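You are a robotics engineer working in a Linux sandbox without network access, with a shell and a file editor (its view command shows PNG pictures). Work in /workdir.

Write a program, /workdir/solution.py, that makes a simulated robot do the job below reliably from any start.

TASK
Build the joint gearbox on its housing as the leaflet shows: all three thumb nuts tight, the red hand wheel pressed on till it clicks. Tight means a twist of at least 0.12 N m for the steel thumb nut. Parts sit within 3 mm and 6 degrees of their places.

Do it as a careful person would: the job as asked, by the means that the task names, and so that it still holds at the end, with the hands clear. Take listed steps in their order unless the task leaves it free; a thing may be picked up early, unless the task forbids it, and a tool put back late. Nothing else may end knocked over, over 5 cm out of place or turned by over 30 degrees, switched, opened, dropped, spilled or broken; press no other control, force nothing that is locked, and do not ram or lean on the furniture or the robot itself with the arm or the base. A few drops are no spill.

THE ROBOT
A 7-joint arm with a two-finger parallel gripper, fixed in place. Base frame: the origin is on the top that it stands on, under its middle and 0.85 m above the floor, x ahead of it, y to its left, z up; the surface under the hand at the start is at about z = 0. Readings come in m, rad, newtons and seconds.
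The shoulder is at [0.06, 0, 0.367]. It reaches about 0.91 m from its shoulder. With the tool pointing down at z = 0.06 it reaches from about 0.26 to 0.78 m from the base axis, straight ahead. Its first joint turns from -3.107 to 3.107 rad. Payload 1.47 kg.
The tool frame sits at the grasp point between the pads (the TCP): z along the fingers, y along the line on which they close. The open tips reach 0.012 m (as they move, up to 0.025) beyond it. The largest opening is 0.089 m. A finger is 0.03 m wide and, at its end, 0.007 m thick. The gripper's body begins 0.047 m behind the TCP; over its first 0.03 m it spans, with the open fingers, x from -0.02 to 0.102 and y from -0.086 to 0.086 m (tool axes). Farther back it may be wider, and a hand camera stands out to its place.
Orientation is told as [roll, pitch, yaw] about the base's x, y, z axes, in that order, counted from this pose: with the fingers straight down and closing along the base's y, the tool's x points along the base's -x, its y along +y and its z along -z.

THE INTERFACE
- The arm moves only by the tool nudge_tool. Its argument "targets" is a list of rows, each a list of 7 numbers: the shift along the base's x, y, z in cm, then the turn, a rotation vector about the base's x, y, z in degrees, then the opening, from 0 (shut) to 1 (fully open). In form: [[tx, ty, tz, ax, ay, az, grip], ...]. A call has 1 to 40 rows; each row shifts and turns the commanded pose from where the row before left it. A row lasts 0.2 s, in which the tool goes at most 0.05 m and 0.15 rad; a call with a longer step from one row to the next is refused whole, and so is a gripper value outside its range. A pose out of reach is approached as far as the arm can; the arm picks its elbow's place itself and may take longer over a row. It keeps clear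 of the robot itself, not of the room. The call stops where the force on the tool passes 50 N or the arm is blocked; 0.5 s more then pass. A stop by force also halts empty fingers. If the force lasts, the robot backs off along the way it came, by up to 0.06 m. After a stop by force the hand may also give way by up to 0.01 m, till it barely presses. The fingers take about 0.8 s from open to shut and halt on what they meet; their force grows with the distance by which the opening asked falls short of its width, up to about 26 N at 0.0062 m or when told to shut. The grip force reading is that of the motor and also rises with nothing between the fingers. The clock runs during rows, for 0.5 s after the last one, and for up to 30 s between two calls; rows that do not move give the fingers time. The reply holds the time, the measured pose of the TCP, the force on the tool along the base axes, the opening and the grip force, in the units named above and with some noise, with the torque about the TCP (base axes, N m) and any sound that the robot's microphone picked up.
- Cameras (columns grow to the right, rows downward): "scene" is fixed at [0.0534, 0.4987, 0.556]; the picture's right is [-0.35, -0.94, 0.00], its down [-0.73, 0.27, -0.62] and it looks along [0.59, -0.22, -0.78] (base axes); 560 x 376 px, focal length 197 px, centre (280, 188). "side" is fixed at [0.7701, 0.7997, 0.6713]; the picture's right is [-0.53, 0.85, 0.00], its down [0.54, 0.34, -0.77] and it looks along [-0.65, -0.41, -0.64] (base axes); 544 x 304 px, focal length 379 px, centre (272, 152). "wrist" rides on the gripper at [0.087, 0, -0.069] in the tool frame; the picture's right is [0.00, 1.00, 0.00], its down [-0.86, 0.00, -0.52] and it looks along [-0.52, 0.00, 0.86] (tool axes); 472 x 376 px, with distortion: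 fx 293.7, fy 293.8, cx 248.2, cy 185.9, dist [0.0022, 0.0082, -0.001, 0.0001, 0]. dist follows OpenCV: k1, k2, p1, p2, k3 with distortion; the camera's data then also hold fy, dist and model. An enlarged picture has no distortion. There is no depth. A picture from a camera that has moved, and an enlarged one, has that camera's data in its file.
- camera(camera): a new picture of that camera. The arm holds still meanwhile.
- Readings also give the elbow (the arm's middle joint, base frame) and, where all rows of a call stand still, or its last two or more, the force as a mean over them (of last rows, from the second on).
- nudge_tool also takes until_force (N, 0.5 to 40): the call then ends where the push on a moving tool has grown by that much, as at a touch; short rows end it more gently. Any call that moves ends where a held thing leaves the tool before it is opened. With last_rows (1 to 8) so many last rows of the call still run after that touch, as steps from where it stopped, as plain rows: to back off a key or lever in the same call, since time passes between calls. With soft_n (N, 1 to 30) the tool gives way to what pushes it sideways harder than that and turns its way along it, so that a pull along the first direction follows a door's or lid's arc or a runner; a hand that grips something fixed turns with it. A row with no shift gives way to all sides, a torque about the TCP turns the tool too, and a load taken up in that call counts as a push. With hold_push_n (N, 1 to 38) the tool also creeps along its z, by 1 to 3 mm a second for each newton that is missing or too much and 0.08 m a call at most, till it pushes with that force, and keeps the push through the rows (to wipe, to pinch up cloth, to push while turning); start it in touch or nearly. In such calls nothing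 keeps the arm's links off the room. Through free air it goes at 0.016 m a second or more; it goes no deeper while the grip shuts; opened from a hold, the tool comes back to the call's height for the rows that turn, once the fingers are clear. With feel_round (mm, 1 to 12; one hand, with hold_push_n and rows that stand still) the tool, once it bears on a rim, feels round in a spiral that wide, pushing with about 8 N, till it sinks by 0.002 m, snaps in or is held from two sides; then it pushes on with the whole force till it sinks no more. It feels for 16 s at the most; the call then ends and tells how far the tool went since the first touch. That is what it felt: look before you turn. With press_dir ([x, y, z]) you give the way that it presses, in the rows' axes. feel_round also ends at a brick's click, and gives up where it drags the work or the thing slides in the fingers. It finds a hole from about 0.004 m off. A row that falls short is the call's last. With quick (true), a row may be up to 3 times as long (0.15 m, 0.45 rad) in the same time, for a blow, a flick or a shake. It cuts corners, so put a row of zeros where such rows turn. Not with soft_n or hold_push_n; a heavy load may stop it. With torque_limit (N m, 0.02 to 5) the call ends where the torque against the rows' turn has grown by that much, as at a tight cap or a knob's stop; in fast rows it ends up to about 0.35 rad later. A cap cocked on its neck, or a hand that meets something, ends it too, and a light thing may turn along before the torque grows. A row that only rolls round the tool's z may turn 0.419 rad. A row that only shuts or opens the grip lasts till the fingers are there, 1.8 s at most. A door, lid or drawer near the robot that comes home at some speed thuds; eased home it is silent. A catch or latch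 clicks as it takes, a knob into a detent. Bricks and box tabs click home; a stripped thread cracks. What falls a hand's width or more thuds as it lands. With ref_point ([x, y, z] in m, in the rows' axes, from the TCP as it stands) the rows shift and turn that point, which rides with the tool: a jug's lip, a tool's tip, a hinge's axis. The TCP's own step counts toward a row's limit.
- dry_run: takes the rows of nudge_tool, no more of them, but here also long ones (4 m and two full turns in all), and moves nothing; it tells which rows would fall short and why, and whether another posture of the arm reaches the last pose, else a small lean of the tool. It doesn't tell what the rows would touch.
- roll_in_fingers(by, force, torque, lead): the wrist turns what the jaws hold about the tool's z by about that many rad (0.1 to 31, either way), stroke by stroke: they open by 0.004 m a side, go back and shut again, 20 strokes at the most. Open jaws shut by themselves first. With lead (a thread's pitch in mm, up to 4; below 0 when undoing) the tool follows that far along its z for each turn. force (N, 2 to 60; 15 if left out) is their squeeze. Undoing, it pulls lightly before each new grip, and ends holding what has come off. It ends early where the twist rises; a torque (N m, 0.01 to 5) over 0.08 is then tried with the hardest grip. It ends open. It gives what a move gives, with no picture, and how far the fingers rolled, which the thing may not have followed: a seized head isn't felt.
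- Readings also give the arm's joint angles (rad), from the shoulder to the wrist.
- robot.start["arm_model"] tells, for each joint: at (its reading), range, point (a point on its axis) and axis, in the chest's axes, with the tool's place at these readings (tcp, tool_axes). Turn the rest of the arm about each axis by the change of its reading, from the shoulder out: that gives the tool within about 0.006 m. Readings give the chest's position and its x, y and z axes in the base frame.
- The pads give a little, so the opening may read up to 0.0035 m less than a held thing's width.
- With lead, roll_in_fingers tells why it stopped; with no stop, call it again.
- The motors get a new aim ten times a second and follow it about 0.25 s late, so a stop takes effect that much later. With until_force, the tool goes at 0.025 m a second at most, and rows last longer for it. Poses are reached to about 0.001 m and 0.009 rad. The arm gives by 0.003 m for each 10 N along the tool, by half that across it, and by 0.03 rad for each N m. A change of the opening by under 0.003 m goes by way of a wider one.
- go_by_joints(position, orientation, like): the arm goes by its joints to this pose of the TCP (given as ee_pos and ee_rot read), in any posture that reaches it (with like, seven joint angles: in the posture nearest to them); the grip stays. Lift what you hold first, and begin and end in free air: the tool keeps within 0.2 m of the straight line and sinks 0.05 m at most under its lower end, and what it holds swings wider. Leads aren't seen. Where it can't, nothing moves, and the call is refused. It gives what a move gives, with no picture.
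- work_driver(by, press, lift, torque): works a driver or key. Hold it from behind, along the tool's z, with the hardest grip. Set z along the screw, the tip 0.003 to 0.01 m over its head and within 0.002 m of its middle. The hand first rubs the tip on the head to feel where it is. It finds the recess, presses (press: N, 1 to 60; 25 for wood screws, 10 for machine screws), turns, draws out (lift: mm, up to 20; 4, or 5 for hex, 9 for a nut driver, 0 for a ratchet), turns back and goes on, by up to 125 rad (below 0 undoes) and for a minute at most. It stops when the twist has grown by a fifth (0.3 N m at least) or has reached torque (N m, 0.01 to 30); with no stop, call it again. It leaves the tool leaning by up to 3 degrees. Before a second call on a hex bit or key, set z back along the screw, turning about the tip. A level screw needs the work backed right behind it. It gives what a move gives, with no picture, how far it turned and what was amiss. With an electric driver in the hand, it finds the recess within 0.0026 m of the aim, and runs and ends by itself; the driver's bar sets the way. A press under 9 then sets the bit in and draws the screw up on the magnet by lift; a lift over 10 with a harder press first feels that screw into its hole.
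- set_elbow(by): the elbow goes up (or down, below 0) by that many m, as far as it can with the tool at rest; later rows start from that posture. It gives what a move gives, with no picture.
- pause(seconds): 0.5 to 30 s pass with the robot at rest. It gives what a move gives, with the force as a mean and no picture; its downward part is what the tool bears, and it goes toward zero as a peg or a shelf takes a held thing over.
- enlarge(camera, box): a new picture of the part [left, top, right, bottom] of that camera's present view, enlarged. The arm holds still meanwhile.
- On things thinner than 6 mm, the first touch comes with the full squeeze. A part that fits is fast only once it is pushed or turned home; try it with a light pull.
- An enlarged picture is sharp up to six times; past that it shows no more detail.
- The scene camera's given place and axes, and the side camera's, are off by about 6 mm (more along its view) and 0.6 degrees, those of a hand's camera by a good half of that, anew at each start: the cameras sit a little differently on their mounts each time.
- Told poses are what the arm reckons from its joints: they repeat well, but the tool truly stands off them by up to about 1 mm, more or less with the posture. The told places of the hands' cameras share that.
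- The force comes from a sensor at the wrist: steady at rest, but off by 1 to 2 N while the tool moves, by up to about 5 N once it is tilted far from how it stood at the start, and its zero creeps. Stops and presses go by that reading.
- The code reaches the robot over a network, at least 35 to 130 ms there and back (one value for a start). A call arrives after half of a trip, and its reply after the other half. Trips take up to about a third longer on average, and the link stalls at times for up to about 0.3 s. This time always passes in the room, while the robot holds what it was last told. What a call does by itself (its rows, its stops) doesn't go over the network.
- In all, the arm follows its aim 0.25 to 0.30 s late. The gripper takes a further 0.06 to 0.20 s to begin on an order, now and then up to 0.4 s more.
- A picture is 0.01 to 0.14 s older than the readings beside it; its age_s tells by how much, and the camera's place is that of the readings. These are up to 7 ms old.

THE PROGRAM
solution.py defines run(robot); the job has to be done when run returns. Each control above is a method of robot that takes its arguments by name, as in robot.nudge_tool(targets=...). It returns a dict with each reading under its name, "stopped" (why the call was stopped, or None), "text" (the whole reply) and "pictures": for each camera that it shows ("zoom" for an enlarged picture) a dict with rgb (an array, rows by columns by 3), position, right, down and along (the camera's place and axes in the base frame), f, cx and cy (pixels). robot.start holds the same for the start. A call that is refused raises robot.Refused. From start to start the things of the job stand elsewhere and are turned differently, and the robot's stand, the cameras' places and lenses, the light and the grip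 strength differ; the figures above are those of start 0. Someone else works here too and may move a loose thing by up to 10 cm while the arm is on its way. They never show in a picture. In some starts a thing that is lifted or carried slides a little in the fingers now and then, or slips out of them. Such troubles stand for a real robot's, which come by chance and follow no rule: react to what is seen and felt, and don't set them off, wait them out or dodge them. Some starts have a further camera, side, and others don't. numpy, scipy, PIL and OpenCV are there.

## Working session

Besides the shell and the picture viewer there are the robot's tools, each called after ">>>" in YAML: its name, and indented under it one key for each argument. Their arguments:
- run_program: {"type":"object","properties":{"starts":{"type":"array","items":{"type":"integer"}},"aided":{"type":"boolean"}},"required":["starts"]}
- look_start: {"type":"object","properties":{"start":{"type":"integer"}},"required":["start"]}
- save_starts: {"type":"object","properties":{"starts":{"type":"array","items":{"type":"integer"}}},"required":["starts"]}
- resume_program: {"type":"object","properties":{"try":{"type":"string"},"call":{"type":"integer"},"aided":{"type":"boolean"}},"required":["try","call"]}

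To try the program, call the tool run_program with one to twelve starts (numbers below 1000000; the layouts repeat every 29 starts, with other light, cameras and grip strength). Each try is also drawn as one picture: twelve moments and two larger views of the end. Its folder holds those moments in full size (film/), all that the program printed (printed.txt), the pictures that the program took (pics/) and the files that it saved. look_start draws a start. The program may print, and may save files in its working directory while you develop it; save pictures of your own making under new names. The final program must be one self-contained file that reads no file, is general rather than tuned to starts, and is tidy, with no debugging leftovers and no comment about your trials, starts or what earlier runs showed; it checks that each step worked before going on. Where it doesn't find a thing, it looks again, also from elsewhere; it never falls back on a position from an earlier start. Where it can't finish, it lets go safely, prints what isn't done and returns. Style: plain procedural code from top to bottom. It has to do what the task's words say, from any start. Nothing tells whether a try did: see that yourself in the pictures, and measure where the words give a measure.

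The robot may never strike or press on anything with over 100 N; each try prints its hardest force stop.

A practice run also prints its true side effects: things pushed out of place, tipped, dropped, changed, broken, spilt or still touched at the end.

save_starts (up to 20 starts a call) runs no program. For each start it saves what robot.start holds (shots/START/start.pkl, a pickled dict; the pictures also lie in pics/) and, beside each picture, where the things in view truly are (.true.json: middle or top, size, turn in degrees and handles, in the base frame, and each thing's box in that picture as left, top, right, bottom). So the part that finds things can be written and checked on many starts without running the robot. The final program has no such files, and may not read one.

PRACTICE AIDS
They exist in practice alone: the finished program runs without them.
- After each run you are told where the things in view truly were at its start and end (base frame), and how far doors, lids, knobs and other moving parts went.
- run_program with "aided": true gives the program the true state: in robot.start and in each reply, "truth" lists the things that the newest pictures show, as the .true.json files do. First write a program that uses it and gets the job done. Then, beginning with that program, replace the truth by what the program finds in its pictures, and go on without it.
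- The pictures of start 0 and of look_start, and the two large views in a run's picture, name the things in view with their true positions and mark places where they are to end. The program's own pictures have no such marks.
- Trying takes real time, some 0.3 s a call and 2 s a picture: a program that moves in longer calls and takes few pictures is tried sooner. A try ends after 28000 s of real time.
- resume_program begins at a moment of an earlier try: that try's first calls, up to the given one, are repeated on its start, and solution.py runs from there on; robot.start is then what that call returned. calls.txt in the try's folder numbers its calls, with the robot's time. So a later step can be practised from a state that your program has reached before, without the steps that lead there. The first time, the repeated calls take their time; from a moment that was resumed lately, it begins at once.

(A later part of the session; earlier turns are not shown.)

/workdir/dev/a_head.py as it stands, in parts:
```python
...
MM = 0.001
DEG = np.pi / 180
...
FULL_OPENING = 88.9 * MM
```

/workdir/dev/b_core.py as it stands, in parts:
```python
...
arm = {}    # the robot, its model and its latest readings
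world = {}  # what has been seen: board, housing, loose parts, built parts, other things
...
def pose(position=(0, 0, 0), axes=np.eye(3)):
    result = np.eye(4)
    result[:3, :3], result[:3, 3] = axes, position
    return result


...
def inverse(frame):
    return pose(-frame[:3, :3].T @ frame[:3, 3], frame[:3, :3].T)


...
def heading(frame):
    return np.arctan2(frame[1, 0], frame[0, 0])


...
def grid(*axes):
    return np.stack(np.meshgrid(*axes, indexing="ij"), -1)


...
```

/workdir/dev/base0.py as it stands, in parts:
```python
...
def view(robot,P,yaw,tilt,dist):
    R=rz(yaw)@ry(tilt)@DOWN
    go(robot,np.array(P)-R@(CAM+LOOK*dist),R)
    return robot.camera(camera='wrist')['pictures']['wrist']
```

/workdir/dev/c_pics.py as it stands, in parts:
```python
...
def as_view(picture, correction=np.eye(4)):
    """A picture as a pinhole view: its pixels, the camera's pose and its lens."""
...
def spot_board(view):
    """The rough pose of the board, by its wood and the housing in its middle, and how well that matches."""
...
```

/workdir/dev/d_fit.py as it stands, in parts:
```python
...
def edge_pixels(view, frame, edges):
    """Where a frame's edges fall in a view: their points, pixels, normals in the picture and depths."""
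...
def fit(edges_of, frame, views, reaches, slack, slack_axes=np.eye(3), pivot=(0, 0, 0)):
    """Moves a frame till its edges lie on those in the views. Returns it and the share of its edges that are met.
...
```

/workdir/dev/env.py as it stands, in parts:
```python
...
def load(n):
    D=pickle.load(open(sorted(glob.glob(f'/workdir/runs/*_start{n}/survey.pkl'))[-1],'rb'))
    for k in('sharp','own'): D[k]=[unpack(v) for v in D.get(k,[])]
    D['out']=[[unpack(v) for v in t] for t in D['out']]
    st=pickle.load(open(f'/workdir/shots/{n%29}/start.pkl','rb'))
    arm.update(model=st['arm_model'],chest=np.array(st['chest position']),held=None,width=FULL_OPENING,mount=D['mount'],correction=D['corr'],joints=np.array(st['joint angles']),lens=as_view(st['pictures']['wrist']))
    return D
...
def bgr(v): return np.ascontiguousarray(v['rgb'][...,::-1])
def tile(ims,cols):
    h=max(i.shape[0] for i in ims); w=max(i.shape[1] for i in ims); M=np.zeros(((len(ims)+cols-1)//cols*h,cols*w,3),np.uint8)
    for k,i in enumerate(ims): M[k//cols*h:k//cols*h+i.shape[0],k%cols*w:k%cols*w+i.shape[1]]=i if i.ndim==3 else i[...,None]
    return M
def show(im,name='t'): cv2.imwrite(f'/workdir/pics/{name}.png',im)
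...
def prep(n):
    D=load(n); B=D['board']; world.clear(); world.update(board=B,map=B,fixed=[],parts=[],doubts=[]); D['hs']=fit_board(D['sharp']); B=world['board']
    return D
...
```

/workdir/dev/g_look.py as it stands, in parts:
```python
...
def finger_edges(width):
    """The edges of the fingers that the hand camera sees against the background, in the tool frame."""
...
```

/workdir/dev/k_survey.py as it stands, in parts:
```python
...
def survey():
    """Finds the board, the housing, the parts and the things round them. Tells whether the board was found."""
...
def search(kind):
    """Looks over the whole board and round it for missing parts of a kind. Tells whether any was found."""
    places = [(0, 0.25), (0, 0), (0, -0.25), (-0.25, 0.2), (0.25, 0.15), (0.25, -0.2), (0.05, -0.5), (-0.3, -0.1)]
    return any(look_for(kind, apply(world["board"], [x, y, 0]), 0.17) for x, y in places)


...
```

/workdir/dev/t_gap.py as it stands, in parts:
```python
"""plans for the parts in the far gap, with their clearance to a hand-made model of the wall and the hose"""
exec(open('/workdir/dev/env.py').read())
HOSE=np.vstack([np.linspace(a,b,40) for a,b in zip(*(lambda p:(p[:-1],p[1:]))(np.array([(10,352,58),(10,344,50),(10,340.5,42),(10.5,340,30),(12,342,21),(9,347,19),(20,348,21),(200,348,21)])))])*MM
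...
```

```bash
cd /workdir && cat dev/b_core.py | sed -n 60,140p; cat dev/f_move.py; cat > /tmp/b.py <<'E'
exec(open('/workdir/dev/env.py').read())
n=109
D=load(n); P=sorted(glob.glob(f'/workdir/runs/015_start{n}/pics/*_zoom.png'))[:6]
views=[]
for k,f in enumerate(P):
    j=json.load(open(f[:-3]+'json')); j['rgb']=cv2.imread(f)[...,::-1].copy()
    v=as_view(j); v['camera']=arm['mount']; v['width']=[.25,.6,1][k//2]*FULL_OPENING; views.append(v)
def edges_of(_, view): return finger_edges(view["width"])
t=time.time()
tries = [fit(edges_of, pose(shift * MM), views, np.array([2.5, 1.5, 1]) * MM, [5 * MM] * 3 + [0.1 * DEG] * 3)
             for shift in grid([-6,-3, 0, 3,6], [-6,-3, 0, 3,6], [-15,-10,-5, 0, 5,10,15]).reshape(-1, 3) @ arm["mount"][:3, :3].T]
print(time.time()-t)
for f,s in sorted(tries,key=lambda e:-e[1])[:14]: print(round(s,2),(inverse(arm["mount"]) @ inverse(f) @ arm["mount"])[:3,3]*1e3)
f,s=fit(edges_of, max(tries, key=lambda entry: entry[1])[0], views,np.array([1, 0.6, 0.4, 0.3, 0.3]) * MM, [5 * MM] * 3 + [1 * DEG] * 3)
print(s,(inverse(arm["mount"]) @ inverse(f) @ arm["mount"])[:3,3]*1e3)
ims=[]
for v in views:
    im=bgr(v)
    for p in edge_pixels(v,f,edges_of(f,v))[1]: cv2.circle(im,(int(p[0]*8),int(p[1]*8)),8,(0,255,0),-1,cv2.LINE_AA,3)
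    ims.append(im)
show(tile(ims,3))
E
python3 /tmp/b.py
```

```text
def turn_onto(a, b):
    """The smallest rotation that takes direction a to direction b."""
    axis = np.cross(a, b)
    if np.linalg.norm(axis) < 1e-9:
        axis = np.cross(a, X if abs(unit(a)[0]) < 0.9 else Y)
    return turn(unit(axis) * angle_between(a, b))


def heading(frame):
    return np.arctan2(frame[1, 0], frame[0, 0])


def radial(angles):
    return np.stack([np.cos(angles), np.sin(angles), np.zeros_like(angles)], -1)


def around(count):
    return np.arange(count) * 2 * np.pi / count


def grid(*axes):
    return np.stack(np.meshgrid(*axes, indexing="ij"), -1)


# ---------------------------------------------------------------- kinematics

def forward(joints):
    """Tool poses, joint points and joint axes for an array of postures."""
    model = arm["model"]
    joints = np.atleast_2d(joints)
    axes_now = np.tile(np.eye(3), (len(joints), 1, 1))
    origin = np.tile(arm["chest"], (len(joints), 1))
    points, axes = [], []
    for k in range(7):
        point, axis = np.array(model["point"][k]), unit(np.array(model["axis"][k]))
        points.append(axes_now @ point + origin)
        axes.append(axes_now @ axis)
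        cross = np.cross(np.eye(3), axis)
        change = (joints[:, k] - model["at"][k])[:, None, None]
        axes_now = axes_now @ (np.eye(3) + np.sin(change) * cross + (1 - np.cos(change)) * (cross @ cross))
        origin = points[-1] - axes_now @ point
    tool = np.tile(np.eye(4), (len(joints), 1, 1))
    tool[:, :3, :3] = axes_now @ np.array(model["tool_axes"]).T
    tool[:, :3, 3] = axes_now @ np.array(model["tcp"]) + origin
    return tool, np.stack(points, 1), np.stack(axes, 1)


def solve_joints(tools, seeds, rounds=16):
    """Postures near the seeds that reach the tool poses with the elbow kept upright, and which of them do."""
    joints = np.array(seeds, float)
    low, high = np.array(arm["model"]["range"]).T + [[0.12], [-0.12]]
    low[3], low[6], high[6] = 0.65, -np.inf, np.inf
    free = [0, 1, 3, 4, 5, 6]
    for _ in range(rounds):
        now, points, axes = forward(joints)
        error = np.hstack([tools[:, :3, 3] - now[:, :3, 3],
                           0.3 * rotvec_of(tools[:, :3, :3] @ now[:, :3, :3].transpose(0, 2, 1))])
        if np.abs(error).max() < 0.02 * MM:
            break
        rates = np.concatenate([np.cross(axes, now[:, None, :3, 3] - points), 0.3 * axes], 2)[:, free]
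        step = np.linalg.solve(rates @ rates.transpose(0, 2, 1) + 1e-4 * np.eye(6), rates @ error[..., None])[..., 0]
        joints[:, free] += step / np.maximum(1, np.abs(step).max(1, keepdims=True) / 0.4)
        joints = np.clip(joints, low, high)
    return joints, np.linalg.norm(error, axis=1) < 0.5 * MM


def postures(tools):
    """The usual posture for each tool pose, and whether it exists."""
    tools = np.asarray(tools)
    wrist = tools[:, :3, 3] - 0.25 * tools[:, :3, 2] - arm["chest"]
    seeds = np.tile([0, 0.4, 0, 1.9, 0, 0.85, 0.0], (len(tools), 1))
    seeds[:, 0] = np.arctan2(wrist[:, 1], wrist[:, 0])
    rest = forward(seeds)[0][:, :3, :3].transpose(0, 2, 1) @ tools[:, :3, :3]
    seeds[:, 6] = np.arctan2(rest[:, 1, 0] - rest[:, 0, 1], rest[:, 0, 0] + rest[:, 1, 1])
    joints, reached = solve_joints(tools, seeds)
    joints[:, 6] = (joints[:, 6] + np.pi) % (2 * np.pi) - np.pi
    return joints, reached & (joints[:, 3] < 2.98) & (np.abs(joints[:, 6]) < arm["model"]["range"][6][1] - 0.15)




# ---------------------------------------------------------------- moving

def note(reply):
    """Keeps the readings of a reply."""
    arm["tool"] = pose(reply["ee_pos"], Rotation.from_euler("xyz", reply["ee_rot"]).as_matrix() @ TOOL_DOWN)
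    arm["joints"] = np.array(reply["joint angles"])
    arm["width"] = reply["grip_width"]
    arm["twist"] = reply["torque"][2]
    arm["sounds"] += [row for row in reply["text"].splitlines() if row.startswith("heard")]
    arm["aim"] = arm["tool"]
    arm["force"] = np.array(reply.get("mean force", reply["ft_force"]))  # DEV
    if "heard" in reply["text"]: log("  HEARD", arm["sounds"][-1:])  # DEV
    return reply


def is_at(tool, tolerance=5 * MM):
    return distance(arm["tool"], tool) < tolerance and np.linalg.norm(twist_between(arm["tool"], tool)) < 0.1


def send(aims, **options):
    """Moves the tool from pose to pose, a row for each. Tells whether it ran through without a stop."""
    opening = float(np.clip(arm["opening"] / FULL_OPENING, 0, 1))
    for first in range(0, len(aims), 40):
        stops = [arm["aim"], *aims[first:first + 40]]
        rows = [np.r_[100 * (b - a)[:3, 3], twist_between(a, b) / DEG, opening].round(7).tolist()
                for a, b in zip(stops, stops[1:])]
        reply = note(arm["robot"].nudge_tool(targets=rows, **options))
        if "hold_push_n" in options or reply["stopped"] or not is_at(stops[-1], 2 * MM): log("  send", options, "err", (arm["tool"] - stops[-1])[:3, 3] * 1e3, "F", arm["force"], "w %.1f" % (arm["width"] * 1e3), extra(reply))  # DEV
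        if reply["stopped"]:
            if "left the tool" in reply["stopped"]:
                note(arm["robot"].pause(seconds=0.6))
            return False
        if "hold_push_n" not in options and is_at(stops[-1]):
            arm["aim"] = stops[-1]
    return True


def glide(goal, speed=0.15, rest=0, **options):
    """Moves the tool along a straight line, then stands still for so many rows. Tells whether nothing stopped it."""
    start = arm["aim"]
    shift, twist = (goal - start)[:3, 3], twist_between(start, goal)
    count = int(max(np.linalg.norm(shift) / (ROW_TIME * speed), np.linalg.norm(twist) / 0.12)) + 1
    through = send([part_way(start, goal, min(row / count, 1)) for row in range(1, count + rest + 1)], **options)
    if not through and "until_force" in options:
        arm["aim"] = pose(start[:3, 3] + unit(shift) * (unit(shift) @ (arm["tool"] - start)[:3, 3]), goal[:3, :3])
    return through


def stand_still():
    glide(arm["aim"])


def set_fingers(opening, rest=0):
    arm["opening"] = opening
    glide(arm["aim"], rest=rest)


def swing_by_joints(joints, tool):
    """Lets the robot go to a posture. Tells whether nothing stopped it."""
    try:
        reply = note(arm["robot"].go_by_joints(
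            position=tool[:3, 3].tolist(), like=joints.tolist(),
            orientation=Rotation.from_matrix(tool[:3, :3] @ TOOL_DOWN).as_euler("xyz").tolist()))
    except arm["robot"].Refused:
        log("  refused", sys.exc_info()[1], arm["joints"], joints)  # DEV
        return True
    if reply["stopped"] or np.abs(arm["joints"] - joints).max() > 0.25: log("  swing", arm["joints"], joints, extra(reply))  # DEV
    if not reply["stopped"] and is_at(tool):
        arm["aim"] = tool
    return not reply["stopped"]


def swing_by_rows(joints, tool):
    """Leads the tool gently along the way that the joints take to a posture. Tells whether nothing stopped it."""
    fine = forward(np.linspace(arm["joints"], joints, 21))[0]
    pace = max(max(distance(a, b) / 0.035, np.linalg.norm(twist_between(a, b)) / 0.12) for a, b in zip(fine, fine[1:]))
    through = send([*forward(np.linspace(arm["joints"], joints, int(20 * pace) + 3))[0][1:-1], tool])
    if np.abs(arm["joints"] - joints).max() > 0.6: log("  rows", arm["joints"], joints)  # DEV
    return through


def swing(joints, tool=None):
    """Goes to a posture. Tells whether the tool got there."""
    tool = forward(joints)[0][0] if tool is None else tool
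    first, second = (swing_by_rows, swing_by_joints) if arm["held"] else (swing_by_joints, swing_by_rows)
    return first(joints, tool) and (is_at(tool) or second(joints, tool)) and is_at(tool)


def raise_elbow():
    """Brings the arm into its usual posture, with the tool where it is."""
    tool = arm["aim"]
    note(arm["robot"].set_elbow(by=0.2))
    swing(postures([tool])[0][0], tool)


def note_touch():
    """Enters into the map where the fingers have met a thing that was thought to be a little farther off."""
    balls = hand_balls(arm["width"])
    points = apply(arm["tool"], balls[balls[:, 3] == 0, :3])
    known = min(gap_to_ground(points).min(), *(gap_to_part(part, points).min() for part in world["parts"]))
    mapped = gap_to_map(points)
    if "robot" in arm: log("  TOUCHED known %.1f mapped %.1f" % (known * 1e3, mapped.min() * 1e3), apply(inverse(world["board"]), points[mapped.argmin()]) * 1e3)  # DEV
    if known > 2 * MM and mapped.min() < 10 * MM:
        world["felt"] = np.vstack([world["felt"], points[mapped < mapped.min() + MM]])
        build_map()


def feel_to(tool, speed=0.02):
    """Moves the tool gently along a straight line, till it touches something. Tells whether it got to the pose."""
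    if not glide(tool, speed, until_force=8):
        note_touch()
    return is_at(tool, 3 * MM)


def clear_above(tool):
    """A tool pose, raised as far as it takes for the hand to be well clear of the mapped things."""
    tools = np.array([shifted(tool, Z * rise) for rise in np.linspace(0, 0.09, 7)])
    return tools[np.minimum(room_to_map(tools, arm["width"]), 0.014).argmax()]


def swing_over(tool, joints):
    """Takes the tool to a pose in free air, on a way round the known things. Tells whether it got there."""
    start = arm["joints"]
    middle = radial((start[0] + joints[0]) / 2)
    between = pose(arm["shoulder"] * [1, 1, 0] + 0.38 * middle,
                   turn(Z * ((start[0] + joints[0] - start[6] - joints[6]) / 2 + np.pi)) @ TOOL_DOWN)
    ways = [[]]
    for rise in (0.04, 0.10, 0.20):
        found, reached = postures([shifted(arm["tool"], Z * rise), shifted(between, Z * (0.12 + rise)),
                                   shifted(tool, Z * rise)])
        ways += [list(found[use]) for use in ([0], [2], [1], [0, 2], [0, 1], [1, 2], [0, 1, 2]) if reached[use].all()]
    best, margin = (-np.inf, None), 0.009 if arm["held"] else 0.013
    for way in ways:
        stops = [start, *way, joints]
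        path = np.vstack([np.linspace(a, b, 2 + int(np.abs(b - a).max() / 0.025)) for a, b in zip(stops, stops[1:])])
        left = room(path)
        places = forward(path)[0][:, :3, 3]
        wanted = np.min([left[end] + 0.15 * np.linalg.norm(places - places[end], axis=1) for end in (0, -1)], 0)
        best = max(best, ((left - np.minimum(wanted, margin)).min(), way), key=lambda entry: entry[0])
        if best[0] > -MM:
            break
    if best[0] < -MM: log("  tight way %.1f" % (best[0] * 1e3), len(best[1]))  # DEV
    return best[0] > -0.85 * margin and all(swing(stop) for stop in best[1]) and swing(joints, tool)


def travel(tool, joints):
    """Takes the tool to a pose, straight up and down where mapped things are near. Tells whether it got there."""
    risen, entry = clear_above(arm["aim"]), clear_above(tool)
    if distance(risen, arm["aim"]):
        glide(risen, speed=0.08)
    if not distance(entry, tool):
        return swing_over(tool, joints)
    return swing_over(entry, solve_joints(entry[None], [joints])[0][0]) and glide(entry) and feel_to(tool)
2.9549002647399902
0.98 [ 6.886 -1.434  9.669]
0.98 [ 6.888 -1.435  9.667]
0.98 [ 6.885 -1.435  9.667]
0.98 [ 6.887 -1.435  9.666]
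0.98 [ 6.886 -1.433  9.667]
0.98 [ 6.885 -1.433  9.668]
0.98 [ 6.884 -1.437  9.665]
0.98 [ 6.885 -1.437  9.67 ]
0.98 [ 6.887 -1.435  9.669]
0.93 [ 6.89  -1.435  9.672]
0.66 [ 6.884 -1.426  9.673]
0.65 [ 6.882 -1.421  9.665]
0.51 [6.835 2.891 2.367]
0.51 [6.836 2.815 2.517]
0.9877909385779369 [ 7.182 -1.953  9.883]
```

View /workdir/pics/t.png

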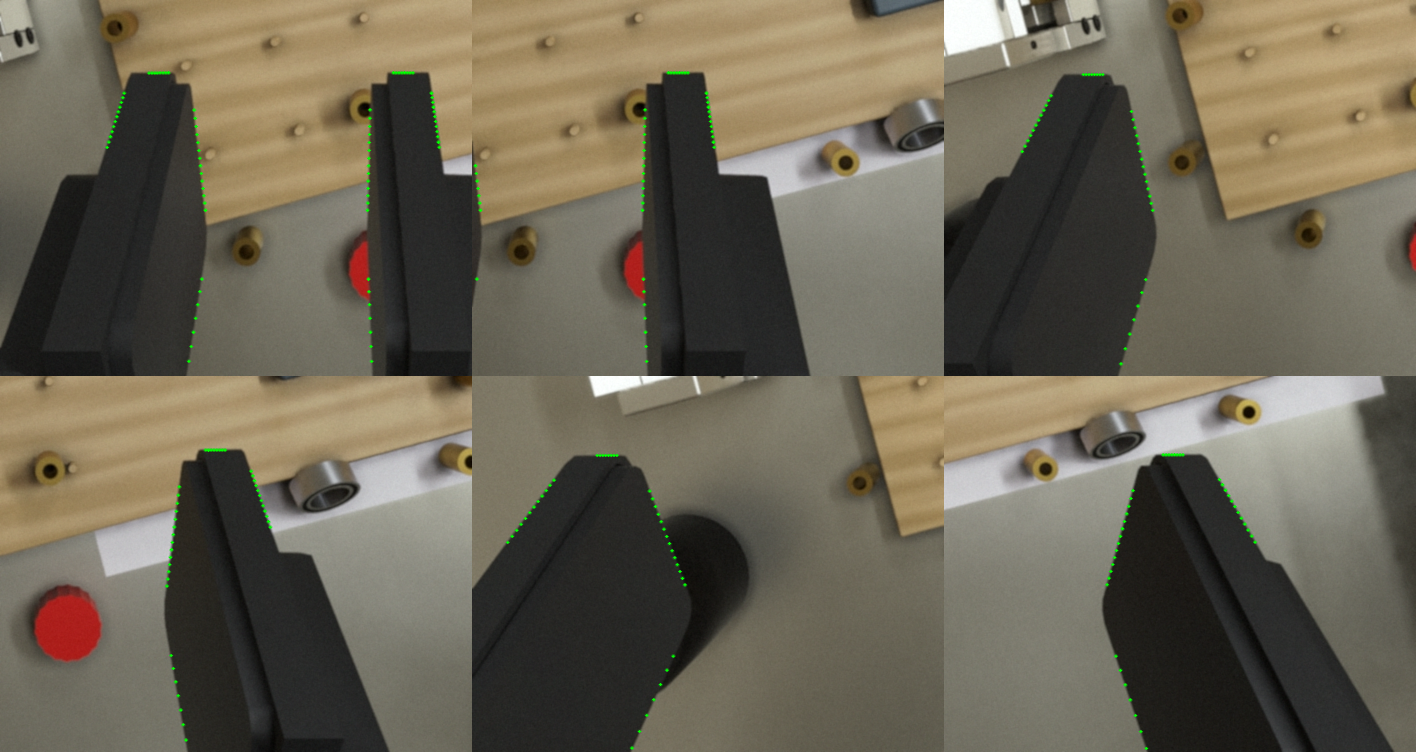

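```bash
cd /workdir && cat > /tmp/c.py <<'E'
exec(open('/workdir/dev/env.py').read())
import re
ns=sorted({int(re.search(r'start(\d+)',f).group(1)) for f in glob.glob('runs/01[2-5]*/survey.pkl')})
for n in ns:
    D=load(n); R=D['board']; D=prep(n); B=world['board']; out=[]
    def err(b): return '%5.1f %4.1f'%(np.linalg.norm((b-B)[:2,3])*1e3,(np.degrees(heading(b)-heading(B))+90)%180-90)
    for v in D['sharp'][3:5]+[D['sharp'][0],D['sharp'][-1]]:
        s,b=spot_board(v['plain']); out.append('%.2f %s'%(s,err(b)))
    o=[]
    for t in D['out']:
        if t: s,b=spot_board(t[0]); o.append('%.2f/%d'%(s,np.linalg.norm((b-B)[:2,3])*1e3))
    print(n,'%.2f'%D['hs'],err(R),'|',' | '.join(out),'||',*o,flush=True)
E
time python3 /tmp/c.py
```

```text
59 0.75  14.1  2.9 | 0.69   0.1 -3.1 | 0.62   0.1 -3.1 | 0.51   0.1 -3.1 | 0.45   7.0 -0.1 || 0.34/7 0.31/735 0.28/907 0.30/827 0.28/987
60 0.51   1.5 -3.1 | 0.66   1.5 -3.1 | 0.65   1.5 -3.1 | 0.53   4.7 -3.1 | 0.43   1.5  2.9 || 0.41/5 0.31/735 0.29/971 0.31/827 0.30/977
61 0.68  11.0 -3.0 | 0.66   0.4 -3.0 | 0.67   0.4 -3.0 | 0.53   0.4 -3.0 | 0.42   7.0  3.0 || 0.42/6 0.30/735 0.32/976 0.31/830 0.29/982
63 0.78   0.2 -3.0 | 0.67   0.2 -3.0 | 0.66   0.2 -3.0 | 0.44   0.2 -3.0 | 0.46   7.0 -0.0 || 0.42/6 0.34/385 0.29/980 0.31/830 0.28/942
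64 0.76   9.7 -3.1 | 0.66   0.9  2.9 | 0.66   0.9 -3.1 | 0.52   0.9  2.9 | 0.40   7.9  2.9 || 0.38/7 0.31/736 0.30/970 0.31/825 0.29/855
65 0.69  10.6 -0.0 | 0.65   0.9 -3.0 | 0.63   0.9 -3.0 | 0.53   0.9 -3.0 | 0.38   7.6  3.0 || 0.37/6 0.29/735 0.26/901 0.32/824 0.28/992
67 0.69   4.9 -3.1 | 0.65   0.7 -3.1 | 0.65   0.7 -3.1 | 0.44   4.9 -0.1 | 0.44   5.2 -0.1 || 0.43/6 0.33/735 0.28/975 0.30/826 0.27/976
68 0.78   4.9 -3.0 | 0.65   0.3 -3.0 | 0.64   0.3 -3.0 | 0.42   4.9 -0.0 | 0.46   5.1 -0.0 || 0.41/7 0.31/735 0.28/970 0.30/836 0.28/851
69 0.64   7.5  2.9 | 0.67   0.6 -3.1 | 0.63   0.6 -3.1 | 0.48   0.6 -3.1 | 0.44   4.4 -0.1 || 0.31/4 0.31/734 0.27/910 0.31/834 0.27/977
70 0.69   4.9 -3.0 | 0.65   0.4 -3.0 | 0.63   0.4 -3.0 | 0.52   0.4  3.0 | 0.40   7.3  3.0 || 0.43/6 0.33/435 0.30/976 0.34/830 0.32/975
71 0.72   5.4 -0.0 | 0.65   0.5 -3.0 | 0.64   0.5 -3.0 | 0.51   0.5 -3.0 | 0.40   4.6  3.0 || 0.35/7 0.29/735 0.27/910 0.31/822 0.29/981
72 0.68   9.8 -3.0 | 0.73   0.5 -3.0 | 0.72   0.5 -3.0 | 0.57   0.5 -3.0 | 0.43   4.8  3.0 || 0.44/7 0.30/386 0.30/1030 0.32/829 0.31/980
73 0.73   0.3  0.1 | 0.68   0.3 -2.9 | 0.65   0.3 -2.9 | 0.50   0.3 -2.9 | 0.41   0.3 -2.9 || 0.40/5 0.30/735 0.29/970 0.31/822 0.30/986
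74 0.77   7.6 -0.0 | 0.71   1.9 -0.0 | 0.69   1.9 -0.0 | 0.47   1.9 -0.0 | 0.47   5.2 -0.0 || 0.41/3 0.28/388 0.31/1220 0.32/856 0.31/985
76 0.71   4.9  3.0 | 0.68   0.1 -3.0 | 0.65   0.1 -3.0 | 0.45   5.0 -0.0 | 0.46   5.0 -0.0 || 0.39/7 0.32/735 0.28/976 0.32/831 0.29/986
78 0.65  12.3 -2.9 | 0.67   1.3 -2.9 | 0.67   1.3 -2.9 | 0.55   1.3 -2.9 | 0.44   5.2  3.1 || 0.38/8 0.29/392 0.29/970 0.31/825 0.32/991
79 0.73  10.2  3.0 | 0.73   1.3 -3.0 | 0.70   1.3 -3.0 | 0.58   1.3 -3.0 | 0.40   5.3 -3.0 || 0.40/5 0.30/437 0.29/906 0.31/822 0.29/991
80 0.69   6.7 -3.0 | 0.68   0.8 -3.0 | 0.65   0.8 -3.0 | 0.52   0.8  3.0 | 0.38   4.3 -0.0 || 0.45/6 0.33/734 0.29/971 0.34/823 0.31/987
81 0.71   5.2  2.9 | 0.68   0.5 -3.1 | 0.66   0.5 -3.1 | 0.47   4.5 -0.1 | 0.48   5.5 -0.1 || 0.38/7 0.31/735 0.29/910 0.32/827 0.30/981
82 0.68   0.5 -3.0 | 0.67   0.5 -3.0 | 0.66   0.5 -3.0 | 0.54   0.5  3.0 | 0.42   6.7  3.0 || 0.44/6 0.31/400 0.28/910 0.31/825 0.28/976
83 0.75   4.9 -3.1 | 0.69   1.3 -3.1 | 0.66   1.3 -3.1 | 0.45   3.7 -0.1 | 0.47   8.2 -0.1 || 0.44/5 0.30/736 0.28/979 0.32/835 0.28/980
84 0.74  11.3  3.0 | 0.66   0.2  3.0 | 0.65   0.2 -3.0 | 0.51   0.2 -3.0 | 0.39   7.2 -3.0 || 0.38/5 0.29/735 0.29/902 0.30/820 0.30/1001
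85 0.78   7.2  0.0 | 0.70   0.4 -3.0 | 0.67   0.4 -3.0 | 0.50   4.7  0.0 | 0.46   5.4  0.0 || 0.38/7 0.31/735 0.27/975 0.30/827 0.30/986
86 0.64   7.2 -3.0 | 0.68   0.2  3.0 | 0.66   0.2 -3.0 | 0.54   0.2  3.0 | 0.45   7.2  3.0 || 0.41/7 0.29/386 0.27/970 0.31/823 0.31/986
87 0.66   5.3 -0.1 | 0.68   0.4  2.9 | 0.65   0.4 -3.1 | 0.54   0.4 -3.1 | 0.41   5.3 -0.1 || 0.40/7 0.30/386 0.28/917 0.33/827 0.31/981
89 0.72  12.4 -0.1 | 0.66   1.8  2.9 | 0.64   1.8 -3.1 | 0.55   1.8 -3.1 | 0.40   4.5 -3.1 || 0.38/7 0.29/737 0.28/967 0.32/823 0.33/990
91 0.12  13.0 -3.0 | 0.66  31.6 -3.0 | 0.64  31.6 -3.0 | 0.48  31.6 -3.0 | 0.37  26.6 -0.0 || 0.41/26 0.31/708 0.27/978 0.32/846 0.28/902
93 0.65   4.8 -3.0 | 0.64   0.2 -3.0 | 0.64   0.2 -3.0 | 0.52   0.2 -3.0 | 0.40   7.0  3.0 || 0.38/6 0.30/730 0.30/1030 0.30/830 0.29/856
94 0.74   6.4 -3.2 | 0.65   1.5 -3.2 | 0.65   1.5 -3.2 | 0.48   5.7 -0.2 | 0.43   4.7  2.8 || 0.43/5 0.32/735 0.27/776 0.32/831 0.30/977
98 0.73   7.0 -3.0 | 0.66   0.9 -3.0 | 0.65   0.9 -3.0 | 0.45   0.9 -3.0 | 0.45   4.5 -0.0 || 0.39/4 0.32/734 0.29/979 0.29/840 0.28/971
99 0.73  11.6  2.9 | 0.67   0.5  2.9 | 0.63   0.5 -3.1 | 0.53   0.5  2.9 | 0.41  11.3 -3.1 || 0.38/4 0.28/735 0.30/952 0.33/892 0.33/1001
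100 0.66  12.1  2.9 | 0.66   1.0 -3.1 | 0.63   1.0 -3.1 | 0.53   1.0 -3.1 | 0.41   1.0  2.9 || 0.39/4 0.28/731 0.29/947 0.32/820 0.30/996
109 0.40   2.9  3.3 | 0.66   2.9 -2.7 | 0.62   2.8 -2.7 | 0.50   6.9 -2.7 | 0.40   2.8 -2.7 || 0.36/6 0.30/392 0.26/969 0.30/829 0.31/995
115 0.70   9.3  3.0 | 0.66   0.9 -3.0 | 0.66   0.9 -3.0 | 0.49   0.9 -3.0 | 0.39   4.6  3.0 || 0.40/5 0.29/736 0.29/949 0.30/829 0.25/1036
122 0.70   0.7 -0.0 | 0.67   0.7 -3.0 | 0.65   0.7 -3.0 | 0.52   0.7  3.0 | 0.41   6.6  3.0 || 0.43/7 0.31/390 0.28/920 0.33/833 0.30/977
132 0.64   9.5 -0.0 | 0.71   2.1 -0.0 | 0.68   2.1 -0.0 | 0.49   2.1 -0.0 | 0.44   5.1 -0.0 || 0.39/5 0.32/733 0.28/954 0.32/852 0.30/990
real	8m8.778s
user	7m57.999s
sys	0m2.051s
```

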